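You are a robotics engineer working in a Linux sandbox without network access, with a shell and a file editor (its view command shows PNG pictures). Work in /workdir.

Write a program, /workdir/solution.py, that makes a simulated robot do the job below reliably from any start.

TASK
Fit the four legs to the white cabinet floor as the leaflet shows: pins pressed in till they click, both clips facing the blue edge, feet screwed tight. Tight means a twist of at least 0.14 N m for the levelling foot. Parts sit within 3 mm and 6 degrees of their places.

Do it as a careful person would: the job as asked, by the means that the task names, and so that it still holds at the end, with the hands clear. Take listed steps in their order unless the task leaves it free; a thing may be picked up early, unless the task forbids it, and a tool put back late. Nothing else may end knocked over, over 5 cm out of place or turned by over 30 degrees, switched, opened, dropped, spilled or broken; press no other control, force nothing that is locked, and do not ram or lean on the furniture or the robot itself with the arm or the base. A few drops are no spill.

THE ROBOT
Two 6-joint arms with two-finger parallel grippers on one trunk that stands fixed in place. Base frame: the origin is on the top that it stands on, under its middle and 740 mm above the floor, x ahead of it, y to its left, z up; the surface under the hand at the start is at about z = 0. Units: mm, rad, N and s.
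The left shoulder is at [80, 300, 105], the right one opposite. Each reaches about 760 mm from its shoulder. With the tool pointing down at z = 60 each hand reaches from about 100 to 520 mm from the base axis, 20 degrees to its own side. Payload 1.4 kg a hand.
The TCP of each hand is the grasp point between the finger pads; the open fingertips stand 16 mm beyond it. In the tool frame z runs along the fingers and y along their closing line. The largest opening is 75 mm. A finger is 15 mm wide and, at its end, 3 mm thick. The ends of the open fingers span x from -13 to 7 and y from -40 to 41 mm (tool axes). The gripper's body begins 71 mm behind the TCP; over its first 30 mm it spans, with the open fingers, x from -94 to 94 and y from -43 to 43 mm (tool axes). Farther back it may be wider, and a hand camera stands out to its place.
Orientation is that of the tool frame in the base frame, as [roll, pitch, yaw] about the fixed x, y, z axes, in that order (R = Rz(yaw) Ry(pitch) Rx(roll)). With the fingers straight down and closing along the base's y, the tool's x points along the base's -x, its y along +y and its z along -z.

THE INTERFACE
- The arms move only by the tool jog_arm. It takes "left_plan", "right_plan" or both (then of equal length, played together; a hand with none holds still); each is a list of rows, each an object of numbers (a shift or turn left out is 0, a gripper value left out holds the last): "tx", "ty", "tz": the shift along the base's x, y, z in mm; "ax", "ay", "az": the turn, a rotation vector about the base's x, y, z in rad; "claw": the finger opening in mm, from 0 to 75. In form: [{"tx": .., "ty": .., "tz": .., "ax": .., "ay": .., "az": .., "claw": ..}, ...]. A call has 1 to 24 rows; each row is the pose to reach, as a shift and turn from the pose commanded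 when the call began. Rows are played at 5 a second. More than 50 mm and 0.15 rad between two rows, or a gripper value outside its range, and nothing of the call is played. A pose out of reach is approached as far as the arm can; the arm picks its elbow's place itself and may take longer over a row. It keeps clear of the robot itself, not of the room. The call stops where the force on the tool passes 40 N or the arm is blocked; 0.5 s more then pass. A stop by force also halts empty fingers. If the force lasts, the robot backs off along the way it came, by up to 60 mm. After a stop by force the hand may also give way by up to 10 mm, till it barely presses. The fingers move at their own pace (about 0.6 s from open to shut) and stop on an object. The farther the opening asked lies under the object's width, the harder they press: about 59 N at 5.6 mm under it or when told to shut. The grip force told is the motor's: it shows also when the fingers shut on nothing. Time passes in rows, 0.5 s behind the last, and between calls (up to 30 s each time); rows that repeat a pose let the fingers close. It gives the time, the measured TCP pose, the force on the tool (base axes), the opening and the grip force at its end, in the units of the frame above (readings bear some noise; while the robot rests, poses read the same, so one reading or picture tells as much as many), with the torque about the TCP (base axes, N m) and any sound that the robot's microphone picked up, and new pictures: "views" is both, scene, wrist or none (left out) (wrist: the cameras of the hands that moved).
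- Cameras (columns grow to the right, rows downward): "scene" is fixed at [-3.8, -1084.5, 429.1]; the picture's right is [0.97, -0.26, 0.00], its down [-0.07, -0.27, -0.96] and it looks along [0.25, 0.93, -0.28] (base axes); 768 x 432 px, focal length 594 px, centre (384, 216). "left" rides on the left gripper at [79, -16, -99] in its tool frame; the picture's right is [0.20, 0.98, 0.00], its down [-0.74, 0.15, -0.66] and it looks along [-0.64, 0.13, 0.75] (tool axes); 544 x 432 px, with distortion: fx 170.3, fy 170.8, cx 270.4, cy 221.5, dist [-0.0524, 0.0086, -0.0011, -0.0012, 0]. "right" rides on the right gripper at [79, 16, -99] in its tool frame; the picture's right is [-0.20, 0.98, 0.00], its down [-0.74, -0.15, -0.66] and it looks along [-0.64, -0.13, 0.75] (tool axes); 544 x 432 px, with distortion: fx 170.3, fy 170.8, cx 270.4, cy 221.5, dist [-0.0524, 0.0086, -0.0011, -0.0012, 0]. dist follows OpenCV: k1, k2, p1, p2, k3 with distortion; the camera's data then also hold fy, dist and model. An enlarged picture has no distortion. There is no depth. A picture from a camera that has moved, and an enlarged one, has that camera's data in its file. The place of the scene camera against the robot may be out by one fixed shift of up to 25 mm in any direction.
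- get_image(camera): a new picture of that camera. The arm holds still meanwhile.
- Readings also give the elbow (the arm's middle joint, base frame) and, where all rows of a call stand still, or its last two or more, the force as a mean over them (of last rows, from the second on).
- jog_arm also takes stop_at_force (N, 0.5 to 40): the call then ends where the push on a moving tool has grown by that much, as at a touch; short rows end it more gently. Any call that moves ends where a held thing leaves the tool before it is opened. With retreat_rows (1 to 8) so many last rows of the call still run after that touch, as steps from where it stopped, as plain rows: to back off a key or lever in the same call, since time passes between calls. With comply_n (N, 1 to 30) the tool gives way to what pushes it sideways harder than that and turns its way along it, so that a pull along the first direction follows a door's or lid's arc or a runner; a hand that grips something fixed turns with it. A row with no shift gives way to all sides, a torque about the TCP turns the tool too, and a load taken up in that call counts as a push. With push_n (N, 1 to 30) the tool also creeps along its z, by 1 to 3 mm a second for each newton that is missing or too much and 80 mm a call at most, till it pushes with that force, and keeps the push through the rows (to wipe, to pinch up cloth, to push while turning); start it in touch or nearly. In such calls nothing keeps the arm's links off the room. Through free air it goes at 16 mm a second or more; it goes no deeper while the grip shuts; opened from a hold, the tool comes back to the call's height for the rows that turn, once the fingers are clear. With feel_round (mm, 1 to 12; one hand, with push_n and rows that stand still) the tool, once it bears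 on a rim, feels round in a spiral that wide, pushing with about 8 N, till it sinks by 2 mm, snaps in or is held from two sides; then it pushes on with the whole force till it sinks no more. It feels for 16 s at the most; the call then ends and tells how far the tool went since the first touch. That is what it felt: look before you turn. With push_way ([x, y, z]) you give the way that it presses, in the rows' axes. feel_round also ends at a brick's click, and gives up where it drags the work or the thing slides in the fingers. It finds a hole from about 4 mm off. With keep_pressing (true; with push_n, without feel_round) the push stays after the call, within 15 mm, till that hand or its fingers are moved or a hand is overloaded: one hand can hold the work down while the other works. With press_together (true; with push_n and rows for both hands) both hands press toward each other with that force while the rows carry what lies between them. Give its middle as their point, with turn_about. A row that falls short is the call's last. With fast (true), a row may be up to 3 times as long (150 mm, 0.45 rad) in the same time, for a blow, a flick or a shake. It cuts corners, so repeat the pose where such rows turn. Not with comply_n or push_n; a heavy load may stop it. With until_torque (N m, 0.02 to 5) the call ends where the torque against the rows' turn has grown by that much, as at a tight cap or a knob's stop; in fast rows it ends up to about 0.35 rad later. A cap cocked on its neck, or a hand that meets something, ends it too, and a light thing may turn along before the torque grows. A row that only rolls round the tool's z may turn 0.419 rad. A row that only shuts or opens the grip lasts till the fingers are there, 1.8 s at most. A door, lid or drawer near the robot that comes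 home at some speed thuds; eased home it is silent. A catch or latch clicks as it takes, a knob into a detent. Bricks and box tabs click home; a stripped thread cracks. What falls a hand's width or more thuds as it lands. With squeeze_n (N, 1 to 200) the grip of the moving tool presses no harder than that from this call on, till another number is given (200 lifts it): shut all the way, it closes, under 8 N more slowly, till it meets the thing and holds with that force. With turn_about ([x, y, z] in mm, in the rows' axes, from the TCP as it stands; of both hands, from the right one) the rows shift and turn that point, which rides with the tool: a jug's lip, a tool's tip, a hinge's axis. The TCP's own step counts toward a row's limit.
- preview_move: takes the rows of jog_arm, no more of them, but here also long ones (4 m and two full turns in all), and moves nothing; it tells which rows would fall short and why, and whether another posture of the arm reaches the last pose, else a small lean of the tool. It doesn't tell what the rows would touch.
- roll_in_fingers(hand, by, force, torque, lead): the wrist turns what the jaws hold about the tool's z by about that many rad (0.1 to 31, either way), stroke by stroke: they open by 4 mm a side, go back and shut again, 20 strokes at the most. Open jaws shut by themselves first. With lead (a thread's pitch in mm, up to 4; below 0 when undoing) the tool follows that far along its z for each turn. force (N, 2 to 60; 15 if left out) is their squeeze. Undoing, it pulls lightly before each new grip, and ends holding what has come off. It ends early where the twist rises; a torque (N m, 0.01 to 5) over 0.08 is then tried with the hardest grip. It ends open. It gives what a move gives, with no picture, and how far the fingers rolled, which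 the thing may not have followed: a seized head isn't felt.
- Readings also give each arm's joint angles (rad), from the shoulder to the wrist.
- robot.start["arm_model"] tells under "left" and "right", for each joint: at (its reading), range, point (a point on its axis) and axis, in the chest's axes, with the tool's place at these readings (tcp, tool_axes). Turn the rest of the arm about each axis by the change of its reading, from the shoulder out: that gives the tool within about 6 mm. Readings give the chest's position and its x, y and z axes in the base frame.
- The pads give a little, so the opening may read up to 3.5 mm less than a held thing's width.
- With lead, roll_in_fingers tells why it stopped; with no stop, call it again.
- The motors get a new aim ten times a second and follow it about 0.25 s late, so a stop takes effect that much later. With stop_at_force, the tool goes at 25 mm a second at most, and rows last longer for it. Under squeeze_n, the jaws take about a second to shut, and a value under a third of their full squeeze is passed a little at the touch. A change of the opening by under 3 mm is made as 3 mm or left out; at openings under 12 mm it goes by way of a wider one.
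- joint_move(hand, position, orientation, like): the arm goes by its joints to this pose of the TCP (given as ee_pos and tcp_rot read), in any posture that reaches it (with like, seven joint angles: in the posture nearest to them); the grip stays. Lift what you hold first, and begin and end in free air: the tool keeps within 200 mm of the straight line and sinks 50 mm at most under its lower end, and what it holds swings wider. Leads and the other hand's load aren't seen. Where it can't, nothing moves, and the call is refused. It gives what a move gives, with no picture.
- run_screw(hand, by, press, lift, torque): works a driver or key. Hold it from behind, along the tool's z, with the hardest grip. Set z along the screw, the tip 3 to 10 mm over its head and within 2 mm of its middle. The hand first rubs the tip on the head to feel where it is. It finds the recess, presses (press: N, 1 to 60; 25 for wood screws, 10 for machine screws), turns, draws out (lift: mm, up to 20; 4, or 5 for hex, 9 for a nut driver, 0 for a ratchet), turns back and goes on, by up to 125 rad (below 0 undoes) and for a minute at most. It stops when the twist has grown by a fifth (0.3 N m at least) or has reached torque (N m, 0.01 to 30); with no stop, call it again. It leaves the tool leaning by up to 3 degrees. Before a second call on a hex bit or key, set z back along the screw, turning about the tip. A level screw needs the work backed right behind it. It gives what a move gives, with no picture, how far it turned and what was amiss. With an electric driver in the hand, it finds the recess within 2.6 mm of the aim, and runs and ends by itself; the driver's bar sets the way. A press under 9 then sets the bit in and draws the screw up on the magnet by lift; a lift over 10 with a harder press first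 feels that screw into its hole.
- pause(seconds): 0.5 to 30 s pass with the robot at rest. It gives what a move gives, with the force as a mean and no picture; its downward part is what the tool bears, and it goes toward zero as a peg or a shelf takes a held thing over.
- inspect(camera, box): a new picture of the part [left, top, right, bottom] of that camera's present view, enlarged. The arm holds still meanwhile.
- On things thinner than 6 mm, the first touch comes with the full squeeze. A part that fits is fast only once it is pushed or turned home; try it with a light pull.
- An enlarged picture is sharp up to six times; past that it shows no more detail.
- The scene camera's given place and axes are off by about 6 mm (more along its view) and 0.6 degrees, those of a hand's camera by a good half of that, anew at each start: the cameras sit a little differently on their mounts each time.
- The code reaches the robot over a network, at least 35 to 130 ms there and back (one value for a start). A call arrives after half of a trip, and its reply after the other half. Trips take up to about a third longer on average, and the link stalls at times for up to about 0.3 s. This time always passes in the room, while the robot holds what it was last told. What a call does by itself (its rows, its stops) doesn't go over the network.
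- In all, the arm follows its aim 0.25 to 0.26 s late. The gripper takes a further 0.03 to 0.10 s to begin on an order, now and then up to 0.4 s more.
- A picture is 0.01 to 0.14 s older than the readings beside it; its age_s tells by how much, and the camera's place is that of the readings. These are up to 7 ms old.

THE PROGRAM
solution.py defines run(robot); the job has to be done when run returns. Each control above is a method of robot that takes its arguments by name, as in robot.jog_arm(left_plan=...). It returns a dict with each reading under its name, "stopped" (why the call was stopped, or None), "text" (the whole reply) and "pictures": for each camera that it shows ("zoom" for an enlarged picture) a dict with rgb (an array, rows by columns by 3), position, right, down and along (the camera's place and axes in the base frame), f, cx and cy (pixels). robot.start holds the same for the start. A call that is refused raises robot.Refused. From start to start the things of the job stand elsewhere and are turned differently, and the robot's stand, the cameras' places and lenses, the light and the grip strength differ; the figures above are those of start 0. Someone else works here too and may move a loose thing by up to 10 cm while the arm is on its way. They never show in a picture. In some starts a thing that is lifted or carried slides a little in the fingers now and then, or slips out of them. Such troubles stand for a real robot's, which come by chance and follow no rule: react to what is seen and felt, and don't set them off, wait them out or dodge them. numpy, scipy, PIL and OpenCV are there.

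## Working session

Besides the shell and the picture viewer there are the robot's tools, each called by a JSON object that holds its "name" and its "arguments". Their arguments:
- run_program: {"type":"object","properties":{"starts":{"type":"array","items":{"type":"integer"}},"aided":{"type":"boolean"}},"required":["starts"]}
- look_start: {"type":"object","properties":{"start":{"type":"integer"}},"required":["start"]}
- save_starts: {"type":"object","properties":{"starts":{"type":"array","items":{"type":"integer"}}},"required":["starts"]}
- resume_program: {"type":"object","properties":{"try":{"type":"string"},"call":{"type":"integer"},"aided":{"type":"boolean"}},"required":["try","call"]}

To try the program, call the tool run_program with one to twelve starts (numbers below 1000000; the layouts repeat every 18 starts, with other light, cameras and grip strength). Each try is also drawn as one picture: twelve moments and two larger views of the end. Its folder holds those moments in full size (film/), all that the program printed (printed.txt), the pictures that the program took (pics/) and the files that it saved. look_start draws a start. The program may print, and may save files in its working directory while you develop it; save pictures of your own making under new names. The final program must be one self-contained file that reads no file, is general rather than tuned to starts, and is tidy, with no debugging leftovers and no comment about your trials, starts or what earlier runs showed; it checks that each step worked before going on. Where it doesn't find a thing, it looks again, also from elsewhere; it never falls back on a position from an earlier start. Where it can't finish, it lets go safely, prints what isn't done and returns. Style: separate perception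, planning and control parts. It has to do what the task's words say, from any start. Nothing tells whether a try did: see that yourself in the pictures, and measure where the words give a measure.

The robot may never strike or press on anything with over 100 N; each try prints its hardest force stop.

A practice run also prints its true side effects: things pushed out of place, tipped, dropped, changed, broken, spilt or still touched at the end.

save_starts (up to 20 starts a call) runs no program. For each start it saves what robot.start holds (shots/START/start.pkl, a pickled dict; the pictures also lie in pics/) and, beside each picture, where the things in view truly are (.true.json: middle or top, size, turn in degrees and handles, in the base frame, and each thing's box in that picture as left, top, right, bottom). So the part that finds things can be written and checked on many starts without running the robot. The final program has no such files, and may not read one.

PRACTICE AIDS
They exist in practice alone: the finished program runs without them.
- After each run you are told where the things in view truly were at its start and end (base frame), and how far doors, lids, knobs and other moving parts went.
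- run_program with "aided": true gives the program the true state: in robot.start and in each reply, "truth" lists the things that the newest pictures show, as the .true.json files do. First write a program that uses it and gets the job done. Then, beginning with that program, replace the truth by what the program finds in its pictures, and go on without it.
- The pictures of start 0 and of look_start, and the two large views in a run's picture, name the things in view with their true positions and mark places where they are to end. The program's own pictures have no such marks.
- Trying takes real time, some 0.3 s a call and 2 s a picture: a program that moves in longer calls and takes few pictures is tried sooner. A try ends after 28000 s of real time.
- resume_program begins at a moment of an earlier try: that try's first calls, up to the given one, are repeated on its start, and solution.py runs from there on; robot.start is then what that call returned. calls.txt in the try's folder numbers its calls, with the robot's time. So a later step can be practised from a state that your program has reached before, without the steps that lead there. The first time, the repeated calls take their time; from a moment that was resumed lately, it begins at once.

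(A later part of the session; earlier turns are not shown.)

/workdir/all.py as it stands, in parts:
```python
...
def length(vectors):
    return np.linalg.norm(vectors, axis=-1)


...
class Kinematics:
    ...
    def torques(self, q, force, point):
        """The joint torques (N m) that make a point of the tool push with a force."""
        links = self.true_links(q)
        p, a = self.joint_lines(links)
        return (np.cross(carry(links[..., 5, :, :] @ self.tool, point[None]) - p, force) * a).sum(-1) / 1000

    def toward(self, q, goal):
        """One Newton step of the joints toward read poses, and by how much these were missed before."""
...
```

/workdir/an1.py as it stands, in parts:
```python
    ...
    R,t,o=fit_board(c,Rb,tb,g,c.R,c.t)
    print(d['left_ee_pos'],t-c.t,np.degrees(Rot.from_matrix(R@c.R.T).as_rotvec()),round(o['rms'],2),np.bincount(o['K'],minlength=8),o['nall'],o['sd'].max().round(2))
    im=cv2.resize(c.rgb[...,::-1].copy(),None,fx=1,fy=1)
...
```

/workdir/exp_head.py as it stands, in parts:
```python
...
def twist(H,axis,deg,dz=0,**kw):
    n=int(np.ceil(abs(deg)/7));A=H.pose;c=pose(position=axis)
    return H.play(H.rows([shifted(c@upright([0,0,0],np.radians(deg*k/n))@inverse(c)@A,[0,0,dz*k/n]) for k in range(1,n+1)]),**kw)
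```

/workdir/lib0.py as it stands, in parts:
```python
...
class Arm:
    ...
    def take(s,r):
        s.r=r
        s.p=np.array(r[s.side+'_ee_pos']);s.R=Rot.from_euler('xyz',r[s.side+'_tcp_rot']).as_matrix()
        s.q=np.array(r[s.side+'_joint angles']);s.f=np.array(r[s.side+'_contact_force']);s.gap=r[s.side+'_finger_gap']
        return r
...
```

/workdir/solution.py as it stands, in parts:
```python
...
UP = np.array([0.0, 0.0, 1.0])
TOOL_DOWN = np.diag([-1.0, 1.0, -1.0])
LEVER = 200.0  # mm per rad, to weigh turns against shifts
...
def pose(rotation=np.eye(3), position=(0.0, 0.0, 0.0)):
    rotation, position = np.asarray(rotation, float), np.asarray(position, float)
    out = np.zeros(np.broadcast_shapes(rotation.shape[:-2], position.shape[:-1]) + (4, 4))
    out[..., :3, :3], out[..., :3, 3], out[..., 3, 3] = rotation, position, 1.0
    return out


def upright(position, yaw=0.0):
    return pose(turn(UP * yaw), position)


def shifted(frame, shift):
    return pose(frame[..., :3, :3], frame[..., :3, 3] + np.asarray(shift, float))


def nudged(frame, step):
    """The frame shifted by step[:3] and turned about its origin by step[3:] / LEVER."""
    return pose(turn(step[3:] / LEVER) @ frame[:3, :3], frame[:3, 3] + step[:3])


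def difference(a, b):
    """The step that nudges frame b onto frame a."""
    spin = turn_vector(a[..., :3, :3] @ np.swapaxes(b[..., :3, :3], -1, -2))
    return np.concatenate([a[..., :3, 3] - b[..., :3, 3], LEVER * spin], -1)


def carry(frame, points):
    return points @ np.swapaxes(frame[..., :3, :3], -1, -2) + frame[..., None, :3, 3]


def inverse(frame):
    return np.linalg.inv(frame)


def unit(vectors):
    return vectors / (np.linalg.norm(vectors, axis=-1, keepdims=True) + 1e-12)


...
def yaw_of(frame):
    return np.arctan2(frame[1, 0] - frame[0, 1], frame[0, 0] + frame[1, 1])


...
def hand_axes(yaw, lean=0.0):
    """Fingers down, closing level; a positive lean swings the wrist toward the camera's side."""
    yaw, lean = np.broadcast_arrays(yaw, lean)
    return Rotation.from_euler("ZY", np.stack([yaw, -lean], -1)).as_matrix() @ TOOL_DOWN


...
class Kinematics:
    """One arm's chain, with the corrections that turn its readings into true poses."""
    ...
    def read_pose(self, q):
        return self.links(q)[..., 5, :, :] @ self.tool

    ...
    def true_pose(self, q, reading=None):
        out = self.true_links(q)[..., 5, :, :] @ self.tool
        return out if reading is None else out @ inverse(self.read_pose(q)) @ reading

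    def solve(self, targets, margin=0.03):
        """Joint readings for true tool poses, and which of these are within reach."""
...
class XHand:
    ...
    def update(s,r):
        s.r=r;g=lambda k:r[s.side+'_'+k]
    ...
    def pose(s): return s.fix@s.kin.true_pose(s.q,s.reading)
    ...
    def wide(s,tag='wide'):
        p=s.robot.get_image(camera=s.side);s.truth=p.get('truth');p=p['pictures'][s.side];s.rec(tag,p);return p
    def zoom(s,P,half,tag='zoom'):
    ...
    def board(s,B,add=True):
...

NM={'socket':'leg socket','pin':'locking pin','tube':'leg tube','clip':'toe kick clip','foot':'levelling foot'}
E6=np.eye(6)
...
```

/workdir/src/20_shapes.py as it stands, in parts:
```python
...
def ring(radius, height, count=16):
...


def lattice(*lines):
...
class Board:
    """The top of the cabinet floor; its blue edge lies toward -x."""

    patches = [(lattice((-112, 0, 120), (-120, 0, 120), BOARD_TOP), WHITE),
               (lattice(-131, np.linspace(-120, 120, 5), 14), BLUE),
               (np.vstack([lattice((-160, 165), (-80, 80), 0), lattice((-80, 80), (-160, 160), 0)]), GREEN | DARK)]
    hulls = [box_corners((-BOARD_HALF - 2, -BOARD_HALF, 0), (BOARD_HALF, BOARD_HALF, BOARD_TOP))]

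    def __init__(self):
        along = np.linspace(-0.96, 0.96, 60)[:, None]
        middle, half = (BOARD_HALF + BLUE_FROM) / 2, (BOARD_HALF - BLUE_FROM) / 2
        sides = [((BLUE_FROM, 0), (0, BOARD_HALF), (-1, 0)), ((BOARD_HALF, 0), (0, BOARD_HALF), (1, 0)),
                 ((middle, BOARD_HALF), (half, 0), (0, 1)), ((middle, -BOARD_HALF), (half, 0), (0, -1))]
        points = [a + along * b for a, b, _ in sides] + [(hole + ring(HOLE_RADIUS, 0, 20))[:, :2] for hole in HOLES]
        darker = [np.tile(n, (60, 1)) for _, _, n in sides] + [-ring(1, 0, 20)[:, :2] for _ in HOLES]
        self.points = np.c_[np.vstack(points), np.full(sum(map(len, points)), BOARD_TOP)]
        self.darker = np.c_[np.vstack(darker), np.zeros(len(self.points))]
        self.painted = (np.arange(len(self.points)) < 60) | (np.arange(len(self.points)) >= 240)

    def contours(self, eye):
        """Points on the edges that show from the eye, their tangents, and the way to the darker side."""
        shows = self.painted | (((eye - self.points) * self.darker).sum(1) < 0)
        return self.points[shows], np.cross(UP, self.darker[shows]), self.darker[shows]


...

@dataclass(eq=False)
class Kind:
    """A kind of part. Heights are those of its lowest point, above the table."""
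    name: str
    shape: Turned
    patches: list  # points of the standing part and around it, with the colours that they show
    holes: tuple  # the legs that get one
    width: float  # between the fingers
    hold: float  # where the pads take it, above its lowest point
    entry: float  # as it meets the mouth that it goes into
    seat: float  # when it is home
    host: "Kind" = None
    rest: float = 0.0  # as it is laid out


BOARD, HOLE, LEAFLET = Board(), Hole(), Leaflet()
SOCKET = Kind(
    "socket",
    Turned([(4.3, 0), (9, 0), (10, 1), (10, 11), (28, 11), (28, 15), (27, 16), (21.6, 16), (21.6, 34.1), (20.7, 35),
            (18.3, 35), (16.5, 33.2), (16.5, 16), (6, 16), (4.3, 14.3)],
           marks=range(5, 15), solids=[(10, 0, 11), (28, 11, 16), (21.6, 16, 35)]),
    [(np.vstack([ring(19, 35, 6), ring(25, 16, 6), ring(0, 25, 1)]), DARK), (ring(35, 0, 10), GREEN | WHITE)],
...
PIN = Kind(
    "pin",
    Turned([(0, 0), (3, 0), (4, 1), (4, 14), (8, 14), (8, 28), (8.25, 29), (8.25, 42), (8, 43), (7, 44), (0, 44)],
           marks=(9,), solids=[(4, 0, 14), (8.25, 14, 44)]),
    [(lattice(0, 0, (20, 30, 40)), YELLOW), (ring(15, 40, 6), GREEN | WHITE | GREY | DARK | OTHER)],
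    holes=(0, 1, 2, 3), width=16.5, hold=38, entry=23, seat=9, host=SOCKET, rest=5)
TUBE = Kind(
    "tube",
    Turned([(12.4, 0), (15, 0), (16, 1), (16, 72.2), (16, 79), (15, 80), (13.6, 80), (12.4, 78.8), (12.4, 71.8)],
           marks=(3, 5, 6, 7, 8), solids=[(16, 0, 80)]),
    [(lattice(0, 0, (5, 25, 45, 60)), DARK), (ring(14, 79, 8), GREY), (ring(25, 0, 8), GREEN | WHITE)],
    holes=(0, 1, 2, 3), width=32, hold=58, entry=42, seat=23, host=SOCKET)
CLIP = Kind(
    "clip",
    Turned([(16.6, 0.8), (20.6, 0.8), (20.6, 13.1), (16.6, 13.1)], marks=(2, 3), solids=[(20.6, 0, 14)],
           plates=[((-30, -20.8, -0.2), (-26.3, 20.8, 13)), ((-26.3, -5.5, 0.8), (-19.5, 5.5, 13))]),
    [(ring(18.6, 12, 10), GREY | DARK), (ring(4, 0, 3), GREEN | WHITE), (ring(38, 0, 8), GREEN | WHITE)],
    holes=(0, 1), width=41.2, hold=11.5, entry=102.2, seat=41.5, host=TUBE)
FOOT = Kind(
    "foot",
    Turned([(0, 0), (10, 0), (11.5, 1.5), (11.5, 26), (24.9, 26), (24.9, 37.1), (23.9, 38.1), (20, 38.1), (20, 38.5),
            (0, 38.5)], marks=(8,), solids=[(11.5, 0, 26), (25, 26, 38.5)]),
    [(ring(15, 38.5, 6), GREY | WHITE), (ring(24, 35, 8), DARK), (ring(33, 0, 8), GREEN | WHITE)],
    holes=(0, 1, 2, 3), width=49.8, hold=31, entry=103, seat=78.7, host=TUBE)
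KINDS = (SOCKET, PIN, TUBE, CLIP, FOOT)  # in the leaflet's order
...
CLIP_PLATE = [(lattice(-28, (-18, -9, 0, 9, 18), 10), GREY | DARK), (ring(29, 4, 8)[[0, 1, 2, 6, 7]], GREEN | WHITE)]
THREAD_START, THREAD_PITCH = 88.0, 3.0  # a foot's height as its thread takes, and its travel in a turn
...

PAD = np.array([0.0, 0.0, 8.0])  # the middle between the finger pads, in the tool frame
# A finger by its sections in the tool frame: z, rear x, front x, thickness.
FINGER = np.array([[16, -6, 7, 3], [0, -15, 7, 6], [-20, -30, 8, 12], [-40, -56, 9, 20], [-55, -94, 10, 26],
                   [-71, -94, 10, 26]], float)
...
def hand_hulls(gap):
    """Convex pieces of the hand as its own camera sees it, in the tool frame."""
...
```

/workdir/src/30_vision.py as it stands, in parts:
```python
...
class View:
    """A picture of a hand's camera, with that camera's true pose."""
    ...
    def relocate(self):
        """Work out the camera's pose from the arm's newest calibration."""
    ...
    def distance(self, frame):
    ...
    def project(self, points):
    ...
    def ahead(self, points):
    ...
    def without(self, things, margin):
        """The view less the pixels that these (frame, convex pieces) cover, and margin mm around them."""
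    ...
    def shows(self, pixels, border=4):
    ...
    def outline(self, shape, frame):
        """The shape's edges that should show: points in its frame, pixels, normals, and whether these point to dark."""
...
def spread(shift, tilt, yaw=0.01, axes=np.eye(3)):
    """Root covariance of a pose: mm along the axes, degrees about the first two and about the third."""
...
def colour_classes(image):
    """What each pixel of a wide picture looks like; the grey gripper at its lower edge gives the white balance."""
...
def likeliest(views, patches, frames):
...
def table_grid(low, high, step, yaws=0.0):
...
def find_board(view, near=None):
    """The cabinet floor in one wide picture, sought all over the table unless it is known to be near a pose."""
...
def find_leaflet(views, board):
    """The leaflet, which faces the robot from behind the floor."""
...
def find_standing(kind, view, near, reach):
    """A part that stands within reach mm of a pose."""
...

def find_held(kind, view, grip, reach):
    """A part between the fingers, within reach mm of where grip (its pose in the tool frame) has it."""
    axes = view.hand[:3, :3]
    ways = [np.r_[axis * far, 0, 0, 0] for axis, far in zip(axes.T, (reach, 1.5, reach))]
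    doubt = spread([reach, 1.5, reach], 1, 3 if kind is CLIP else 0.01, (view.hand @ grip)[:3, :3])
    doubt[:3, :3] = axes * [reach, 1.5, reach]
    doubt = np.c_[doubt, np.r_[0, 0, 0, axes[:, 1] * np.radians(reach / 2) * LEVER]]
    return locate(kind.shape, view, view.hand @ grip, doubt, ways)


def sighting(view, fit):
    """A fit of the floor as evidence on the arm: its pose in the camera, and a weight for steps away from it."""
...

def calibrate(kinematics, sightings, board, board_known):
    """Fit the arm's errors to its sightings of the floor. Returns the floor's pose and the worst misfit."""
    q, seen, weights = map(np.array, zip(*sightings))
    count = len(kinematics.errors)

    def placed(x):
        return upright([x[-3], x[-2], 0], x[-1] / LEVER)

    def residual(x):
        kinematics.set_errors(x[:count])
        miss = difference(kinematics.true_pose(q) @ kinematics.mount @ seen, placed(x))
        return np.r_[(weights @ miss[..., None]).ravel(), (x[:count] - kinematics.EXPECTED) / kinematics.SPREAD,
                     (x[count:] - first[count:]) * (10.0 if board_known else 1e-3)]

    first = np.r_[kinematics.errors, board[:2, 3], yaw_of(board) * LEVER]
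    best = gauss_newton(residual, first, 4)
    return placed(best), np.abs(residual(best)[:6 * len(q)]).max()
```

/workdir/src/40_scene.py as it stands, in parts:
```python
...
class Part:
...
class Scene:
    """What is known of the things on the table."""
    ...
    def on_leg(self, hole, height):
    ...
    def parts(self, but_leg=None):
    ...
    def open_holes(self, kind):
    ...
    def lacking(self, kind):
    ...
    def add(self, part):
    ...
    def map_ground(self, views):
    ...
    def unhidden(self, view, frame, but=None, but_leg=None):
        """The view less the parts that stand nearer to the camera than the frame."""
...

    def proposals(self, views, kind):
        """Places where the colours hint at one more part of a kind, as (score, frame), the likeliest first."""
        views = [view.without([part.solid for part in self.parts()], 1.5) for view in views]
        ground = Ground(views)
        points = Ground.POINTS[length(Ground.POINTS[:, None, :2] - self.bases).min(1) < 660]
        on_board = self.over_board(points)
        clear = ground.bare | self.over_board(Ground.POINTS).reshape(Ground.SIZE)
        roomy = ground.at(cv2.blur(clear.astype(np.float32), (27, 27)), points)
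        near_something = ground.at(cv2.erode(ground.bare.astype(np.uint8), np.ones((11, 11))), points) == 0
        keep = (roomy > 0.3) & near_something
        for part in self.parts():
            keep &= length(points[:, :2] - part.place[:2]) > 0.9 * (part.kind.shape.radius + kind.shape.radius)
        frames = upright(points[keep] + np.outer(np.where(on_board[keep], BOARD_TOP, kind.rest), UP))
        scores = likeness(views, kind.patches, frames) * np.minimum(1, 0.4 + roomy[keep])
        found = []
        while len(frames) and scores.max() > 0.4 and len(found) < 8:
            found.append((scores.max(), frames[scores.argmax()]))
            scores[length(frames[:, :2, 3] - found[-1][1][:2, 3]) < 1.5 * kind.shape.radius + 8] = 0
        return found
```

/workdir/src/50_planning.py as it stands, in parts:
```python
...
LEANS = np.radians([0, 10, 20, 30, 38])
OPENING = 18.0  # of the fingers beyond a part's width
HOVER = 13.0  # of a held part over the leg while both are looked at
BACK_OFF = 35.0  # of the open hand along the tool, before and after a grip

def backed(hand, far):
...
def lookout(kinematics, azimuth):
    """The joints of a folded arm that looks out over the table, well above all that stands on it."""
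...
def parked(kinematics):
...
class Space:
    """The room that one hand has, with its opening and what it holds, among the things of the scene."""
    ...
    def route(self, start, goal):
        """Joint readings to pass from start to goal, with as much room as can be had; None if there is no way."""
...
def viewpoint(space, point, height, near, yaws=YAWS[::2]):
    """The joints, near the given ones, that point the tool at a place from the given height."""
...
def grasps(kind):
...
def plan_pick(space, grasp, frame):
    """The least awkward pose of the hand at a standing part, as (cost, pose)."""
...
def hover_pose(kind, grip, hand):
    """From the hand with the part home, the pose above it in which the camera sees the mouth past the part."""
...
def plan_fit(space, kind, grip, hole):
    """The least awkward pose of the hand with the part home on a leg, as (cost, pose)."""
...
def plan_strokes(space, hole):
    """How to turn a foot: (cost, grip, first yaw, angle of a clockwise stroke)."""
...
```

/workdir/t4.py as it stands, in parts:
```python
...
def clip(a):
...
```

```bash
cd /workdir && cat > src/60_control.py <<'E'


# ======================================================================================
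# Control
# ======================================================================================

class Setback(Exception):
    """A step did not work."""


class Arm:
    """One arm with its camera. Its joints give like springs, so their aim is kept apart from their reading."""

    STIFFNESS = np.array([80.0, 80, 80, 10, 10, 10])  # N m per rad
    PLAY = np.radians([0.15, 0.33, 0.3, 0.3, 0.28, 0.2])  # by which friction holds each joint short of its aim
    ROW_KEYS = ("tx", "ty", "tz", "ax", "ay", "az")

    def __init__(self, robot, side):
        self.robot, self.side = robot, side
        self.kinematics = Kinematics(robot.start, side)
        self.wide_picture = robot.start["pictures"][side]
        self._read(robot.start)
        self.aim, self.lead, self.push = self.q, np.zeros(6), 0.0
        self.held, self.sounds = None, ""

    @property
    def hand(self):
        return self.kinematics.true_pose(self.q)

    @property
    def load(self):
        """The held part's pose on the table."""
        return self.hand @ self.held.frame

    def _read(self, reply):
        axes = Rotation.from_euler("xyz", reply[f"{self.side}_tcp_rot"]).as_matrix()
        rough = np.array(reply[f"{self.side}_joint angles"])[Kinematics.JOINTS]
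        self.q = self.kinematics.toward(rough, pose(axes, reply[f"{self.side}_ee_pos"]))[0]
        self.gap = reply[f"{self.side}_finger_gap"]

    def _view(self, picture):
        view = View(picture, self.kinematics, self.q)
        return view.without([(view.hand, hand_hulls(self.gap))], 0.6)

    def look(self):
        view = self._view(self.robot.get_image(camera=self.side)["pictures"][self.side])
        view.colours = colour_classes(view.image)
        return view

    def zoom(self, points):
        """An enlarged view that takes in the points."""
        wide = View(self.wide_picture, self.kinematics, self.q)
        pixels = wide.project(points)
        half = np.clip((np.ptp(pixels, axis=0) / [2.5, 2]).max() + 2, 36, 200) * np.array([1.25, 1])
        middle = np.clip((pixels.min(0) + pixels.max(0)) / 2, half, wide.size - half)
        box = np.round(np.r_[middle - half, middle + half]).astype(int).tolist()
        return self._view(self.robot.inspect(camera=self.side, box=box)["pictures"]["zoom"])

    def _jog(self, aims, claw=None, **options):
        """Play aims for the joints. Returns why the robot stopped, if it did."""
        aims = np.vstack([self.aim, aims])
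        poses = self.kinematics.read_pose(aims)
        counts = (length(difference(poses[1:], poses[:-1]).reshape(-1, 2, 3)) / [45, 0.13 * LEVER]).max(1) + 1
        aims = np.vstack([np.linspace(a, b, int(count) + 1)[1:] for a, b, count in zip(aims, aims[1:], counts)])
        for batch in np.array_split(aims, 1 + len(aims) // 23):
            steps = difference(self.kinematics.read_pose(batch), self.kinematics.read_pose(self.aim))
            rows = [dict(zip(self.ROW_KEYS, step.tolist())) for step in steps / np.repeat([1, LEVER], 3)]
            if claw is not None:
                rows[0]["claw"] = float(np.clip(claw, 0, 75))
            reply = self.robot.jog_arm(**{f"{self.side}_plan": rows}, **options)
            self._read(reply)
            self.aim = batch[-1]
            self.sounds += str(reply.get("heard") or "")
            halted = reply["stopped"] or next((key for key in reply if "out of reach" in key), None)
            if halted:
                self.aim, self.lead, self.push = self.q, np.zeros(6), 0.0
                return halted
        return None

    def follow(self, rows, push=0.0, **options):
        """Pass through rows of joint readings, while the downward push of the tool changes to the given one."""
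        point = self.held.place if self.held else FINGERTIPS
        pushes, aims = np.linspace(self.push, push, len(rows) + 1)[1:], []
        for before, q, force in zip(np.vstack([self.q, rows]), rows, pushes):
            self.lead = np.clip(self.lead + 10 * (q - before), -self.PLAY, self.PLAY)
            aims.append(q + self.lead + self.kinematics.torques(q, -force * UP, point) / self.STIFFNESS)
        self.push = push
        return self._jog(aims + aims[-1:], **options)

    def through(self, hands, push=0.0, **options):
        q, room = self.kinematics.solve(np.array(hands))
        if room.min() < -0.02:
            raise Setback("a pose is out of reach")
        return self.follow(q, push, **options)

    def line(self, hand, push=0.0, step=10.0, **options):
        start = self.hand
        change = difference(hand, start)
        count = int(max(length(change) / step, abs(push - self.push) / 8)) + 1
        return self.through([nudged(start, change * (i + 1) / count) for i in range(count)], push, **options)

    def expect_free(self, halted, hand):
        """Check that a move through free air arrived, and let go of any drift in the reckoning of the aim."""
        if halted or length(difference(hand, self.hand)) > 12:
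            raise Setback(f"the {self.side} hand met something ({halted or 'it fell short'})")
        self.aim = (self.aim + self.q + self.lead) / 2

    def travel(self, rows, claw=None):
        self.expect_free(self.follow(rows, claw=claw), self.kinematics.true_pose(rows[-1]))

    def move(self, hand, **options):
        self.expect_free(self.line(hand, **options), hand)

    def settle(self, hand, point, tolerance):
        """Correct the hand's pose till a point of the tool is level with its place to within the tolerance."""
        for _ in range(4):
            miss = carry(self.hand, point[None])[0] - carry(hand, point[None])[0]
            if length(miss * [1, 1, 0.5]) < tolerance and length(difference(hand, self.hand)[3:]) < 3:
                break
            self.move(hand)

    def set_fingers(self, gap):
        self._jog([self.aim], claw=gap)

    def relax(self):
        """Stop pushing and stay."""
        self.line(self.hand)
E
cat > src/70_job.py <<'E'


class Job:
    """The steps of the leaflet, each checked before the next."""

    SUPPORT = 0.45  # the share of an outline that must lie on edges for a part to count as seen
    PATIENCE = 14  # setbacks before giving up

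    def __init__(self, robot):
        self.arms = Arm(robot, "left"), Arm(robot, "right")
        self.scene = Scene(np.array([arm.kinematics.base for arm in self.arms]))
        self.arm, self.ready, self.views = self.arms[0], [], []
        self.tight = set()

    # ---- getting about

    def space(self, arm=None, gap=None, held=None, **but):
        arm = arm or self.arm
        other = self.arms[arm is self.arms[0]]
        return Space(self.scene, arm.kinematics, other.kinematics, gap or arm.gap, held or arm.held, **but)

    def go(self, q, gap=None):
        space = self.space(gap=gap)
        way = space.route(self.arm.q, q)
        if way is None:
            raise Setback("there is no free way")
        self.arm.travel(space.rows(way, 25 if self.arm.held else 40), gap)

    def go_to(self, hand, gap=None):
        self.go(self.arm.kinematics.solve(hand)[0], gap)

    def use(self, arm):
        """Only one arm works at a time; the other is parked."""
        if arm is not self.arm:
            self.go(parked(self.arm.kinematics))
            self.arm = arm

    def look_down_on(self, place, near=None):
        """Go above a place and take a wide picture."""
        for arm in sorted(self.ready, key=lambda arm: length(place[:2] - arm.kinematics.base) - 200 * (arm is self.arm)):
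            q = viewpoint(self.space(arm), place, 125, arm.q if near is None else near)
            if q is not None:
                self.use(arm)
                self.go(q)
                return self.look()
        raise Setback("a place can't be looked at")

    def look(self):
        self.views.append(self.arm.look())
        return self.views[-1]

    # ---- finding things

    def survey(self):
        for arm in self.arms:
            self.arm = arm
            self.go(parked(arm.kinematics))
        self.calibrate(self.arms[0], np.radians([45, 90, 0, -45]))
        self.scene.leaflet = find_leaflet(self.views, self.scene.board)
        if length(self.scene.board[:2, 3] - self.arms[1].kinematics.base) < 570:
            self.calibrate(self.arms[1], np.radians([-40, 0, 45]))
        self.scene.map_ground(self.views)

    def calibrate(self, arm, azimuths):
        """Look around with an arm, and learn its errors from the way that it sees the floor."""
        self.use(arm)
        scene, sightings = self.scene, []

        def sight(q):
            self.go(q)
            view = self.look()
            fit = sightings and find_board(view, scene.board) or find_board(view)
            if fit:
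                sightings.append(sighting(view, fit))
                scene.board, misfit = calibrate(arm.kinematics, sightings,
                                                fit.frame if scene.board is None else scene.board, bool(self.ready))
                for view in self.views:
                    view.relocate()

        for azimuth in azimuths:
            sight(lookout(arm.kinematics, azimuth))
        if scene.board is None:
            raise Setback("the cabinet floor was not found")
        scene.leaflet = find_leaflet(self.views, scene.board)
        for q in calibration_poses(self.space()):
            sight(q)
        if len(sightings) < 4:
            raise Setback("the cabinet floor was not seen well")
        self.ready.append(arm)

    def refind_board(self):
        view = self.look_down_on(self.scene.board[:3, 3] * [1, 1, 0])
        view = view.without([part.solid for part in self.scene.parts()], 3)
        fit = find_board(view, self.scene.board) or find_board(view)
        if fit is None:
            raise Setback("the cabinet floor was lost from sight")
        self.scene.board = upright(fit.frame[:3, 3] * [1, 1, 0], yaw_of(fit.frame))

    def measure(self, part, reach):
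        """Find a standing part near where it should be, in an enlarged picture. Returns whether it is there."""
        kind = part.kind
        view = self.arm.zoom(carry(part.frame, kind.bounds(reach + 4)))
        fit = find_standing(kind, self.scene.unhidden(view, part.frame, but=part), part.frame, reach)
        if fit.support < self.SUPPORT or fit.count < 50:
            return False
        part.frame = upright(fit.frame[:3, 3], yaw_of(fit.frame))
        return True

    def examine(self, kind, frame):
        """Take a closer look at a place where a part may stand."""
        view = self.views[-1]
        if view.kinematics is not self.arm.kinematics or length(view.q - self.arm.q) > 0.01 \
                or not self.scene.in_plain_view(view, Part(kind, frame), 290):
            view = self.look_down_on(frame[:3, 3])
        views = [view.without([part.solid for part in self.scene.parts()], 1.5) for view in self.views[-1:]]
        frame, score = likeliest(views, kind.patches, frame @ table_grid((-12, -12), (12, 12), 2))
        if kind is CLIP:
            frame = likeliest(views, CLIP_PLATE, frame @ table_grid((0, 0), (0, 0), 1, np.radians(np.arange(0, 360, 5))))[0]
        part = Part(kind, frame)
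        if score > 0.4 and self.measure(part, 7) and self.scene.has_room(part):
            self.scene.add(part)

    def take_stock(self):
        """Find all the parts that are still to be fitted."""
        scene = self.scene
        if not any(scene.lacking(kind) > 0 for kind in KINDS):
            return
        for place in [None] + search_places(scene):
            if place is not None:
                try:
                    self.look_down_on(place)
                except Setback:
                    continue
            for kind in TUBE, SOCKET, FOOT, PIN, CLIP:
                for _, frame in scene.proposals(self.views, kind) if scene.lacking(kind) > 0 else []:
                    if scene.lacking(kind) > 0 and scene.has_room(Part(kind, frame)):
                        try:
                            self.examine(kind, frame)
                        except Setback:
                            continue
            scene.map_ground(self.views)
            if not any(scene.lacking(kind) > 0 for kind in KINDS):
                break

    def check_surroundings(self, view):
        """Make sure that the parts in view still stand where they stood."""
        for part in list(self.scene.loose):
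            if self.scene.in_plain_view(view, part, 300) and not self.scene.looks_right(view, part) \
                    and not self.measure(part, 7):
                self.scene.loose.remove(part)
                self.views = [view]
                raise Setback(f"a {part.kind.name} is gone from its place")

    # ---- taking a part

    def choose(self, kind, hole):
        """The arm, part and grasp that serve a leg with the least awkwardness."""
        options = []
        for arm, grasp in itertools.product(self.ready, grasps(kind)):
            cost = plan_fit(self.space(arm, grasp.gap, but_leg=hole), kind, grasp.grip, hole)[0]
            cost += 3 * grasp.lean + 0.5 * (grasp.quarters % 2) + 0.3 * (arm is not self.arm)
            for part in self.scene.loose if np.isfinite(cost) else []:
                if part.kind is kind:
                    pick = plan_pick(self.space(arm, grasp.gap, but=part), grasp, part.frame)[0]
                    options.append((cost + pick, arm, part, grasp))
        best = min(options, key=lambda option: option[0], default=[np.inf])
        if np.isinf(best[0]):
            raise Setback(f"no {kind.name} can be brought to its place")
        return best[1:]

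    def pick(self, arm, part, grasp):
        self.use(arm)
        hand = plan_pick(self.space(gap=grasp.gap, but=part), grasp, part.frame)[1]
        self.check_surroundings(self.look_down_on(part.place, arm.kinematics.solve(hand)[0]))
        self.go_to(backed(hand, BACK_OFF), grasp.gap)
        before = part.frame
        if not self.measure(part, 6):
            self.scene.loose.remove(part)
            self.views = []
            raise Setback(f"a {part.kind.name} is gone from its place")
        hand = part.frame @ inverse(before) @ hand
        arm.move(hand)
        arm.settle(hand, PAD, 1.0)
        grip = inverse(arm.hand) @ part.frame
        grip[1, 3] = grasp.grip[1, 3]
        arm.set_fingers(0)
        if not -4 < arm.gap - grasp.width < 1.5:
            arm.set_fingers(grasp.gap)
            arm.move(backed(hand, BACK_OFF))
            raise Setback(f"the grip on a {part.kind.name} missed")
        self.scene.loose.remove(part)
        arm.held = Part(part.kind, grip)
        arm.move(shifted(hand, 22 * UP), step=7)

    def check_grip(self):
        arm = self.arm
        if arm.gap < arm.held.kind.width - 6:
            kind, arm.held, self.views = arm.held.kind, None, []
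            raise Setback(f"a {kind.name} slipped out of the fingers")

    # ---- fitting a part

    def line_up(self, hole):
        """Measure the held part and the mouth that it goes into. Returns the leg's frame at the table's height."""
        arm, scene, kind = self.arm, self.scene, self.arm.held.kind
        shape, height = (kind.host.shape, kind.host.seat) if kind.host else (HOLE, 0.0)
        prior, mouth = scene.on_leg(hole, height), UP * (kind.entry - height)
        around_mouth = carry(prior, ring(34 if kind.host is SOCKET else 22, mouth[2]))
        view = arm.zoom(np.vstack([carry(arm.load, kind.bounds(3)), around_mouth]))
        for reach in 3, 9:
            held = find_held(kind, view, arm.held.frame, reach)
            if held.support > self.SUPPORT + 0.1:
                break
        if held.support < self.SUPPORT:
            raise Setback(f"the {kind.name} was not seen in the fingers")
        arm.held.frame = inverse(view.hand) @ held.frame
        others = [part.solid for part in scene.leg(hole) if part.kind is not kind.host]
        view = scene.unhidden(view, prior, but_leg=hole).without(others + [(held.frame, kind.shape.hulls)], 1)
        host = locate(shape, view, prior, spread([4, 4, 1], 0.5), np.eye(6)[:2] * 6)
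        if host.support < self.SUPPORT or host.count < 30:
            raise Setback(f"the place for the {kind.name} was not seen")
        return upright(carry(host.frame, mouth[None])[0] - UP * kind.entry, yaw_of(scene.board))

    def over(self, leg, height):
        """The hand's pose that has the held part upright on a leg's axis."""
        held = self.arm.held
        yaw = yaw_of(leg) + CLIP_LEAD if held.kind is CLIP else yaw_of(self.arm.load)
        return upright(leg[:3, 3] + UP * height, yaw) @ inverse(held.frame)

    def height(self, leg):
        return self.arm.load[2, 3] - leg[2, 3]

    def enter(self, hole):
        """Bring the held part into its mouth, trying a little aside where it bears on the rim."""
        arm, kind = self.arm, self.arm.held.kind
        cost, home = plan_fit(self.space(but_leg=hole), kind, arm.held.frame, hole)
        if np.isinf(cost):
            raise Setback(f"the {kind.name} can't be brought to its place")
        hover = hover_pose(kind, arm.held.frame, home)
        self.go_to(hover)
        for aside in np.vstack([np.zeros((2, 3)), ring(1.8, 0, 4)]):
            self.check_grip()
            leg = shifted(self.line_up(hole), aside)
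            arm.move(self.over(leg, max(self.height(leg), kind.entry + 8)))
            arm.move(self.over(leg, kind.entry + 3))
            arm.settle(self.over(leg, kind.entry + 3), arm.held.place, 0.7)
            arm.line(self.over(leg, kind.entry - 10), 5 if kind is PIN else 0, step=3)
            if self.height(leg) < kind.entry - 4.5:
                return leg
            arm.move(self.over(leg, (hover @ arm.held.frame)[2, 3]))
            arm.move(hover)
        raise Setback(f"the {kind.name} would not go in")

    def slide_home(self, leg, height):
        arm = self.arm
        arm.line(self.over(leg, height), step=7)
        arm.line(self.over(leg, height), 8)

    def click_home(self, leg):
        arm = self.arm
        arm.sounds = ""
        for force in 15, 21, 26, 30, 34:
            arm.line(self.over(leg, self.height(leg) - 2), force)
            if "snap" in arm.sounds:
                return

    def let_go(self, opening, rise):
        arm = self.arm
        arm.relax()
        arm.set_fingers(arm.gap + opening)
        arm.held = None
        arm.move(backed(arm.hand, rise), step=8)

    def seen_on_leg(self, kind, hole, leg, height):
        """Where a part sits on a leg, as a pose in the leg's frame; None if it doesn't show there."""
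        prior = shifted(leg, UP * height)
        view = self.scene.unhidden(self.arm.zoom(carry(prior, kind.bounds(8))), prior, but_leg=hole)
        fit = find_on_leg(kind, view, prior)
        return inverse(leg) @ fit.frame if fit.support > 0.3 else None

    def fit(self, hole):
        kind = self.arm.held.kind
        leg = self.enter(hole)
        height = THREAD_START if kind is FOOT else kind.seat
        if kind is PIN:
            self.click_home(leg)
        else:
            self.slide_home(leg, height)
        self.let_go(6 if kind is PIN else 15, BACK_OFF)
        seen = self.seen_on_leg(kind, hole, leg, height)
        self.scene.fitted[hole][kind] = height
        if kind is FOOT:
            self.screw(hole, leg)

    def screw(self, hole, leg):
        """Turn a foot clockwise, stroke by stroke and pressing, till two strokes in a row meet the full twist."""
        arm, gap = self.arm, FOOT.width + OPENING
        cost, grip, first, sweep = plan_strokes(self.space(gap=gap, but_leg=hole), hole)
        if grip is None:
            raise Setback("a foot can't be turned")

        def at(yaw, height):
            return upright(leg[:3, 3] + UP * height, yaw) @ inverse(grip)

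        def arc(begin, end, height, sink=0.0):
            shares = np.linspace(0, 1, int(abs(end - begin) / 0.12) + 2)[1:]
            return [at(begin + (end - begin) * share, height - sink * share) for share in shares]

        self.go_to(backed(at(first, THREAD_START), 30), gap)
        turned, stops = 0.0, 0
        while stops < 2:
            height = max(FOOT.seat, THREAD_START - THREAD_PITCH * turned / (2 * np.pi))
            arm.move(at(first, height))
            arm.settle(at(first, height), PAD, 1.2)
            arm.set_fingers(0)
            arm.held = Part(FOOT, grip)
            force = 24 if height > FOOT.seat + 2.5 else 33
            arm.line(at(first, height), force)
            height = self.height(leg)
            halted = arm.through(arc(first, first - sweep, height, THREAD_PITCH * sweep / (2 * np.pi)), force,
                                 **({"until_torque": 0.19} if force > 24 else {}))
            stroke = (first - yaw_of(arm.load) + 0.5) % (2 * np.pi) - 0.5
            turned, stops = turned + stroke, stops + 1 if halted else 0
            arm.relax()
            arm.set_fingers(gap)
            arm.held = None
            if turned > 4.6 * 2 * np.pi:
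                break
            if stops < 2:
                arm.through(arc(first - stroke, first, height))
        arm.move(backed(arm.hand, BACK_OFF))
        self.scene.fitted[hole][FOOT] = FOOT.seat
        self.tight.add(hole)

    # ---- the whole job

    def next_step(self):
        """Fit the next part of the leaflet. Returns False when none is left."""
        scene = self.scene
        kind = next((kind for kind in KINDS if scene.open_holes(kind)), None)
        if kind is None:
            return False
        hole = max(scene.open_holes(kind), key=lambda hole: scene.on_leg(hole, 0)[0, 3])
        if self.arm.held is None:
            self.take_stock()
            self.pick(*self.choose(kind, hole))
        self.fit(hole)
        return True

    def work(self):
        self.survey()
        setbacks = 0
        while True:
            try:
                if not self.next_step():
                    break
            except Setback as setback:
                setbacks += 1
                print("Setback:", setback)
                if setbacks > self.PATIENCE:
                    raise
        self.go(parked(self.arm.kinematics))


def run(robot):
    job = Job(robot)
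    try:
        job.work()
    except Setback as setback:
        print("Not done:", setback)
E
python - <<'E'
import re
def sub(f,a,b):
    s=open(f).read();assert a in s,(f,a);open(f,'w').write(s.replace(a,b,1))
sub('/workdir/src/20_shapes.py','''    rest: float = 0.0  # as it is laid out
''','''    rest: float = 0.0  # as it is laid out

    def bounds(self, margin):
        """Points around the part, a margin outside it."""
        points = np.vstack(self.shape.hulls)
        return points + margin * unit(points - UP * self.shape.height / 2)
''')
sub('/workdir/src/20_shapes.py','''PAD = np.array([0.0, 0.0, 8.0])  # the middle between the finger pads, in the tool frame
''','''PAD = np.array([0.0, 0.0, 8.0])  # the middle between the finger pads, in the tool frame
FINGERTIPS = np.array([0.0, 0.0, 16.0])
''')
sub('/workdir/src/30_vision.py','''def find_held(''','''def find_on_leg(kind, view, near):
    """A part on a leg's axis, at about the height of a pose."""
    turns = [np.r_[0, 0, 0, UP * LEVER * 0.25]] if kind is CLIP else []
    return locate(kind.shape, view, near, spread([1, 1, 8], 1, 10 if turns else 0.01),
                  list(np.eye(6)[:3] * [[1.5], [1.5], [8]]) + turns)


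def find_held(''')
sub('/workdir/src/40_scene.py','''    def proposals(''','''    def has_room(self, part):
        return all(length(part.place[:2] - other.place[:2]) > 0.9 * (part.kind.shape.radius + other.kind.shape.radius)
                   for other in self.parts())

    def in_plain_view(self, view, part, within):
        clear = self.unhidden(view, part.frame, but=part)
        return view.distance(part.frame) < within and clear.shows(clear.project(carry(part.frame, part.kind.bounds(2))), 15).all()

    def looks_right(self, view, part):
        frames = part.frame @ table_grid((-4, -4), (4, 4), 2)
        return likeliest([self.unhidden(view, part.frame, but=part)], part.kind.patches, frames)[1] > 0.6

    def proposals(''')
sub('/workdir/src/50_planning.py','''@dataclass(eq=False)
class Grasp''','''def calibration_poses(space):
    """Joints for looking at the floor in varied postures."""
    kinematics = space.kinematics
    for x, y, z, yaw, lean in ((-30, 40, 140, 0, 10), (-40, 30, 120, 70, 0), (-40, 30, 120, -70, 0), (0, 0, 130, 0, 25),
                               (-60, 100, 125, 0, -5)):
        place = space.scene.board[:3, 3] + (x, y * kinematics.sign, z)
        azimuth = np.arctan2(*(place[:2] - kinematics.base)[::-1])
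        cost, q = space.cost([pose(hand_axes(azimuth + np.radians(yaw), np.radians(lean) + LEANS), place)], 30, 12)
        if np.isfinite(cost).any():
            yield q[0, np.isfinite(cost).argmax()]


def search_places(scene):
    """Places about the floor from which to look for parts."""
    return list(scene.board[:3, 3] + lattice((-30, 90, -150), (230, -230, 0), 0))


@dataclass(eq=False)
class Grasp''')
sub('/workdir/src/50_planning.py','''BACK_OFF =''','''CLIP_LEAD = np.radians(4)  # by which a clip is set ahead, as turning the foot drags it round a little
BACK_OFF =''')
E
cat > src/dev.py <<'E'


# ---------------------------------------------------------------- development add-on
import pickle, time, os, traceback, functools
np.set_printoptions(precision=1, suppress=True, linewidth=200, legacy='1.25')
class D: out=None; depth=0; n=0; calls=0; truth=[]; moves=[]; job=None; t=0; views=[]; T0=time.time(); tag=''
NM={'socket':'leg socket','pin':'locking pin','tube':'leg tube','clip':'toe kick clip','foot':'levelling foot'}
def say(*a): print(' '*D.depth+' '.join(map(str,a)),file=D.out,flush=True)
def brief(x):
    if isinstance(x,Kind): return x.name
    if isinstance(x,Part): return f'{x.kind.name}@{x.place}'
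    if isinstance(x,Arm): return x.side
    if isinstance(x,Grasp): return f'lean{np.degrees(x.lean):.0f}q{x.quarters}'
    if isinstance(x,View): return 'view'
    if isinstance(x,(tuple,list)): return '('+' '.join(brief(y) for y in x[:5])+')'
    if isinstance(x,np.ndarray) and x.shape==(4,4): return f'{x[:3,3]}y{np.degrees(yaw_of(x if x[2,2]>0 else x@pose(TOOL_DOWN))):.0f}'
    if isinstance(x,np.ndarray) and x.size>6: return 'arr'
    return f'{x:.2f}' if isinstance(x,float) else str(x)
def trace(cls,names):
    for name in names:
        def wrap(f,name=name):
            @functools.wraps(f)
            def g(self,*a,**k):
                say(f'{name} {" ".join(map(brief,a))} [c{D.calls} t{D.t:.0f} r{time.time()-D.T0:.0f}]');D.depth+=1
                try:
                    r=f(self,*a,**k)
                    if r is not None and not isinstance(r,View): say('->',brief(r))
                    return r
                except Setback as e:
                    if not hasattr(e,'told'): e.told=1;say('SETBACK',e)
                    raise
                finally: D.depth-=1
            return g
        if hasattr(cls,name): setattr(cls,name,wrap(getattr(cls,name)))
class Spy:
    def __init__(s,robot): s._r=robot;s.start=robot.start;s.Refused=robot.Refused
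    def __getattr__(s,name):
        def call(**k):
            r=getattr(s._r,name)(**k);D.calls+=1;D.t=r.get('time_s',D.t);D.last=r
            if r.get('truth') and r.get('pictures'): D.truth=r['truth']
            if 'left_ee_pos' in r: D.reply=r
            return r
        return call
def overlay(view,items,label):
    im=(255*(view.image/255)**(1/1.6)).astype(np.uint8)[...,::-1].copy();im[view.hidden>0]=im[view.hidden>0]*[1,.8,.8]
    for shape,frame,col in items:
        for u in view.outline(shape,frame)[1]: cv2.circle(im,tuple(int(round(v*16)) for v in u),12,col,-1,cv2.LINE_AA,4)
    cv2.putText(im,label,(3,18),0,.55,(0,255,255),2);cv2.imwrite(f'v{D.n:03d}.jpg',im,[1,85]);D.n+=1
def true_near(name,p):
    c=[x for x in D.truth if x['name']==NM.get(name,name)]
    if not c: return ''
    x=min(c,key=lambda x:length(np.array(x['centre'][:2])-p[:2]));return f"{name}:{x['centre'][:2]} z{x['foot_top_z']} t{x['tilt']} y{x['yaw']:.0f}".replace('.0','')
def to_true(p):
    b=[x for x in D.truth if x['name']=='cabinet floor']
    if not b or D.job.scene.board is None: return p
    B=upright([*b[0]['centre'][:2],0],np.radians(b[0]['yaw']+90));return carry(shifted(B,B[:3,0])@inverse(D.job.scene.board),p[None])[0]
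_locate=locate
def locate(shape,view,prior,doubt,ways,tries=3):
    t=time.time();f=_locate(shape,view,prior,doubt,ways,tries);name=next((k.name for k in KINDS if k.shape is shape),'hole')
    say(f'v{D.n:03d} {name} sup {f.support:.2f} n {f.count} at {f.frame[:3,3]} d {difference(f.frame,prior)/[1,1,1,3.49,3.49,3.49]} {time.time()-t:.1f}s',true_near(name,to_true(f.frame[:3,3])))
    D.views.append(dict(n=D.n,name=name,image=view.image.astype(np.uint8),hidden=np.packbits(view.hidden),cam=view.camera,hand=view.hand,focal=view.focal,centre=view.centre,prior=prior,doubt=doubt,ways=ways,frame=f.frame,support=f.support,truth=D.truth))
    overlay(view,[(shape,f.frame,(0,0,255))],f'{D.n} {name} {f.support:.2f} {f.count}');return f
_calibrate=calibrate
def calibrate(*a):
    r=_calibrate(*a);say('calibrate',len(a[1]),brief(r[0]),f'misfit {r[1]:.1f}');return r
_look=Arm.look
def look(s):
    v=_look(s);sc=D.job.scene
    say(f'v{D.n:03d} wide',brief(s.hand));D.views.append(dict(n=D.n,name='wide',image=v.image.astype(np.uint8),q=s.q,side=s.side,gap=s.gap,truth=D.truth))
    overlay(v,([(BOARD,sc.board,(0,0,255))] if sc.board is not None else [])+[(p.kind.shape,p.frame,(255,0,255)) for p in sc.parts() if v.ahead(p.place)],f'{D.n} wide');return v
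Arm.look=look
_follow=Arm.follow
def follow(s,rows,push=0.0,**k):
    q0,lead0=s.q,s.lead;r=_follow(s,rows,push,**k);g=s.kinematics.true_pose(rows[-1]);F=np.array(D.reply[s.side+'_contact_force'])
    D.moves.append(dict(side=s.side,q0=q0,rows=rows,q=s.q,aim=s.aim,lead=s.lead,lead0=lead0,push=push,F=F,T=D.reply[s.side+'_wrist_torque'],held=s.held and s.held.kind.name,stop=r))
    say(f'~{len(rows)} {brief(s.hand)} miss {difference(s.hand,g)/[1,1,1,3.49,3.49,3.49]} push {push} F {F} Tz {D.reply[s.side+"_wrist_torque"][2]} gap {s.gap}',f'load z {s.load[2,3]:.1f}' if s.held else '',D.reply.get('heard') or '',r or '');return r
Arm.follow=follow
_fingers=Arm.set_fingers
def set_fingers(s,gap):
    _fingers(s,gap);say(f'fingers {gap:.0f} -> {s.gap} {D.reply[s.side+"_finger_force"]}N',D.reply.get('heard') or '',D.reply['stopped'] or '')
Arm.set_fingers=set_fingers
_proposals=Scene.proposals
def proposals(s,views,kind):
    t=time.time();r=_proposals(s,views,kind);say('proposals',kind.name,' '.join(f'{a:.2f}@{f[0,3]:.0f},{f[1,3]:.0f}' for a,f in r),f'{time.time()-t:.1f}s');return r
Scene.proposals=proposals
def snapshot(job):
    robots=[a.robot for a in job.arms]
    for a in job.arms: a.robot=None
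    import sys,types
    class P(pickle.Pickler):
        def persistent_id(s,o):
            if isinstance(o,Kind): return 'kind:'+o.name
            if isinstance(o,type) and globals().get(o.__name__) is o and o.__module__==Job.__module__: return 'class:'+o.__name__
    views=job.views;job.views=[copy.copy(v) for v in views]
    for v in job.views: v.image=v.image.astype(np.uint8)
    with open(f'job{D.calls:04d}.pkl','wb') as f: P(f).dump(job)
    job.views=views
    for a,r in zip(job.arms,robots): a.robot=r
def restore(path,robot):
    class U(pickle.Unpickler):
        def persistent_load(s,i):
            a,b=i.split(':');return globals()[b] if a=='class' else next(k for k in KINDS if k.name==b)
    job=U(open(path,'rb')).load()
    for a in job.arms: a.robot=robot
    for v in job.views: v.image=v.image.astype(np.float32)
    return job
_next=Job.next_step
def next_step(s):
    if SNAP: snapshot(s)
    return _next(s)
Job.next_step=next_step
trace(Job,[n for n in vars(Job) if callable(getattr(Job,n)) and n not in ('__init__','space','go','go_to','use','look','over','height','check_grip','measure','work')])
_init=Job.__init__
def init(s,robot):
    if RESUME:
        _init(s,robot);s.__dict__.update(restore(RESUME,robot).__dict__);s.survey=lambda:None;D.calls=int(RESUME[-8:-4])
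    else: _init(s,robot)
    D.job=s
Job.__init__=init
_run=run
def run(robot):
    D.out=open('out.txt','w');D.truth=robot.start.get('truth',[]);D.T0=time.time();D.calls=D.n=D.depth=0;D.moves=[];D.views=[]
    try: _run(Spy(robot))
    except Exception:
        say(traceback.format_exc());print(traceback.format_exc()[-600:])
    finally:
        say('END',D.calls,D.t,time.time()-D.T0);pickle.dump(D.moves,open('moves.pkl','wb'));pickle.dump(D.views,open('views.pkl','wb'))
E
cat > build.sh <<'E'
#!/bin/bash
# build.sh final | dev [resume pickle] ; EXTRA=file appends an experiment
cd /workdir
if [ "$1" = final ]; then cat src/[1-9]*.py > solution.py
else (cat src/[1-9]*.py; echo; echo "RESUME='$2'"; echo "SNAP=${SNAP:-1} and not RESUME"; cat src/dev.py; [ -n "$EXTRA" ] && cat $EXTRA) > solution.py; fi
python -c "import solution" && wc -l solution.py
E
chmod +x build.sh; ./build.sh dev; df -h /workdir | tail -1
```

```text
1754 solution.py
/dev/vda        252G  2.1G   80G   3% /
```

{"name": "run_program", "arguments": {"starts": [10], "aided": true}}

```text
start 10: the program ran to its end; ended at 158 s after 107 calls; force stops 0; side effects: leg socket1 is still touched; picture: runs/021_start10/film.png
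truly, at the start (base frame, mm): cabinet floor middle [300.0, 365.0, 9.0], turned -86.0 degrees; leg socket middle [100.0, 457.0, 18.0], turned -73.0 degrees; leg tube middle [370.0, 541.0, 40.0], turned -92.0 degrees; toe kick clip middle [264.0, 143.0, 7.0], turned -88.0 degrees; leg socket middle [118.0, 608.0, 18.0], turned -86.0 degrees; leg tube middle [385.0, 632.0, 40.0], turned -101.0 degrees; toe kick clip middle [259.0, 52.0, 7.0], turned -93.0 degrees; leg socket middle [205.0, 565.0, 18.0], turned -105.0 degrees; leg tube middle [429.0, 556.0, 40.0], turned -71.0 degrees; leg socket middle [283.0, 557.0, 18.0], turned -81.0 degrees; leg tube middle [445.0, 639.0, 40.0], turned -89.0 degrees; locking pin middle [195.0, 184.0, 27.0], turned -90.0 degrees; levelling foot middle [342.0, 160.0, 19.0], turned -101.0 degrees; locking pin middle [195.0, 138.0, 27.0], turned -90.0 degrees; levelling foot middle [351.0, 65.0, 19.0], turned -102.0 degrees; locking pin middle [195.0, 92.0, 27.0], turned -90.0 degrees
truly, at the end (base frame, mm): cabinet floor middle [300.0, 365.0, 9.0], turned -86.0 degrees; leg socket middle [100.0, 457.0, 18.0], turned -73.0 degrees; leg tube middle [370.0, 541.0, 40.0], turned -92.0 degrees; toe kick clip middle [264.0, 143.0, 7.0], turned -88.0 degrees; leg socket middle [119.0, 610.0, 40.0], turned -86.0 degrees; leg tube middle [385.0, 632.0, 40.0], turned -101.0 degrees; toe kick clip middle [259.0, 52.0, 7.0], turned -93.0 degrees; leg socket middle [205.0, 565.0, 18.0], turned -105.0 degrees; leg tube middle [429.0, 556.0, 40.0], turned -71.0 degrees; leg socket middle [283.0, 557.0, 18.0], turned -81.0 degrees; leg tube middle [445.0, 639.0, 40.0], turned -89.0 degrees; levelling foot middle [342.0, 160.0, 19.0], turned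 -101.0 degrees; levelling foot middle [351.0, 65.0, 19.0], turned -102.0 degrees; levelling foot middle [420.0, 157.0, 19.0], turned -118.0 degrees; levelling foot middle [507.0, 113.0, 19.0], turned -107.0 degrees; knurled nut middle [282.0, -135.0, 12.0], turned -90.0 degrees
Setback: the socket can't be brought to its place
Setback: the socket can't be brought to its place
Setback: the socket can't be brought to its place
Setback: the socket can't be brought to its place
Setback: the socket can't be brought to its place
Setback: the socket can't be brought to its place
Setback: the socket can't be brought to its place
Setback: the socket can't be brought to its place
Setback: the socket can't be brought to its place
Setback: the socket can't be brought to its place
Setback: the socket can't be brought to its place
Setback: the socket can't be brought to its place
Setback: the socket can't be brought to its place
Setback: the socket can't be brought to its place
Setback: the socket can't be brought to its place
Not done: the socket can't be brought to its place
```

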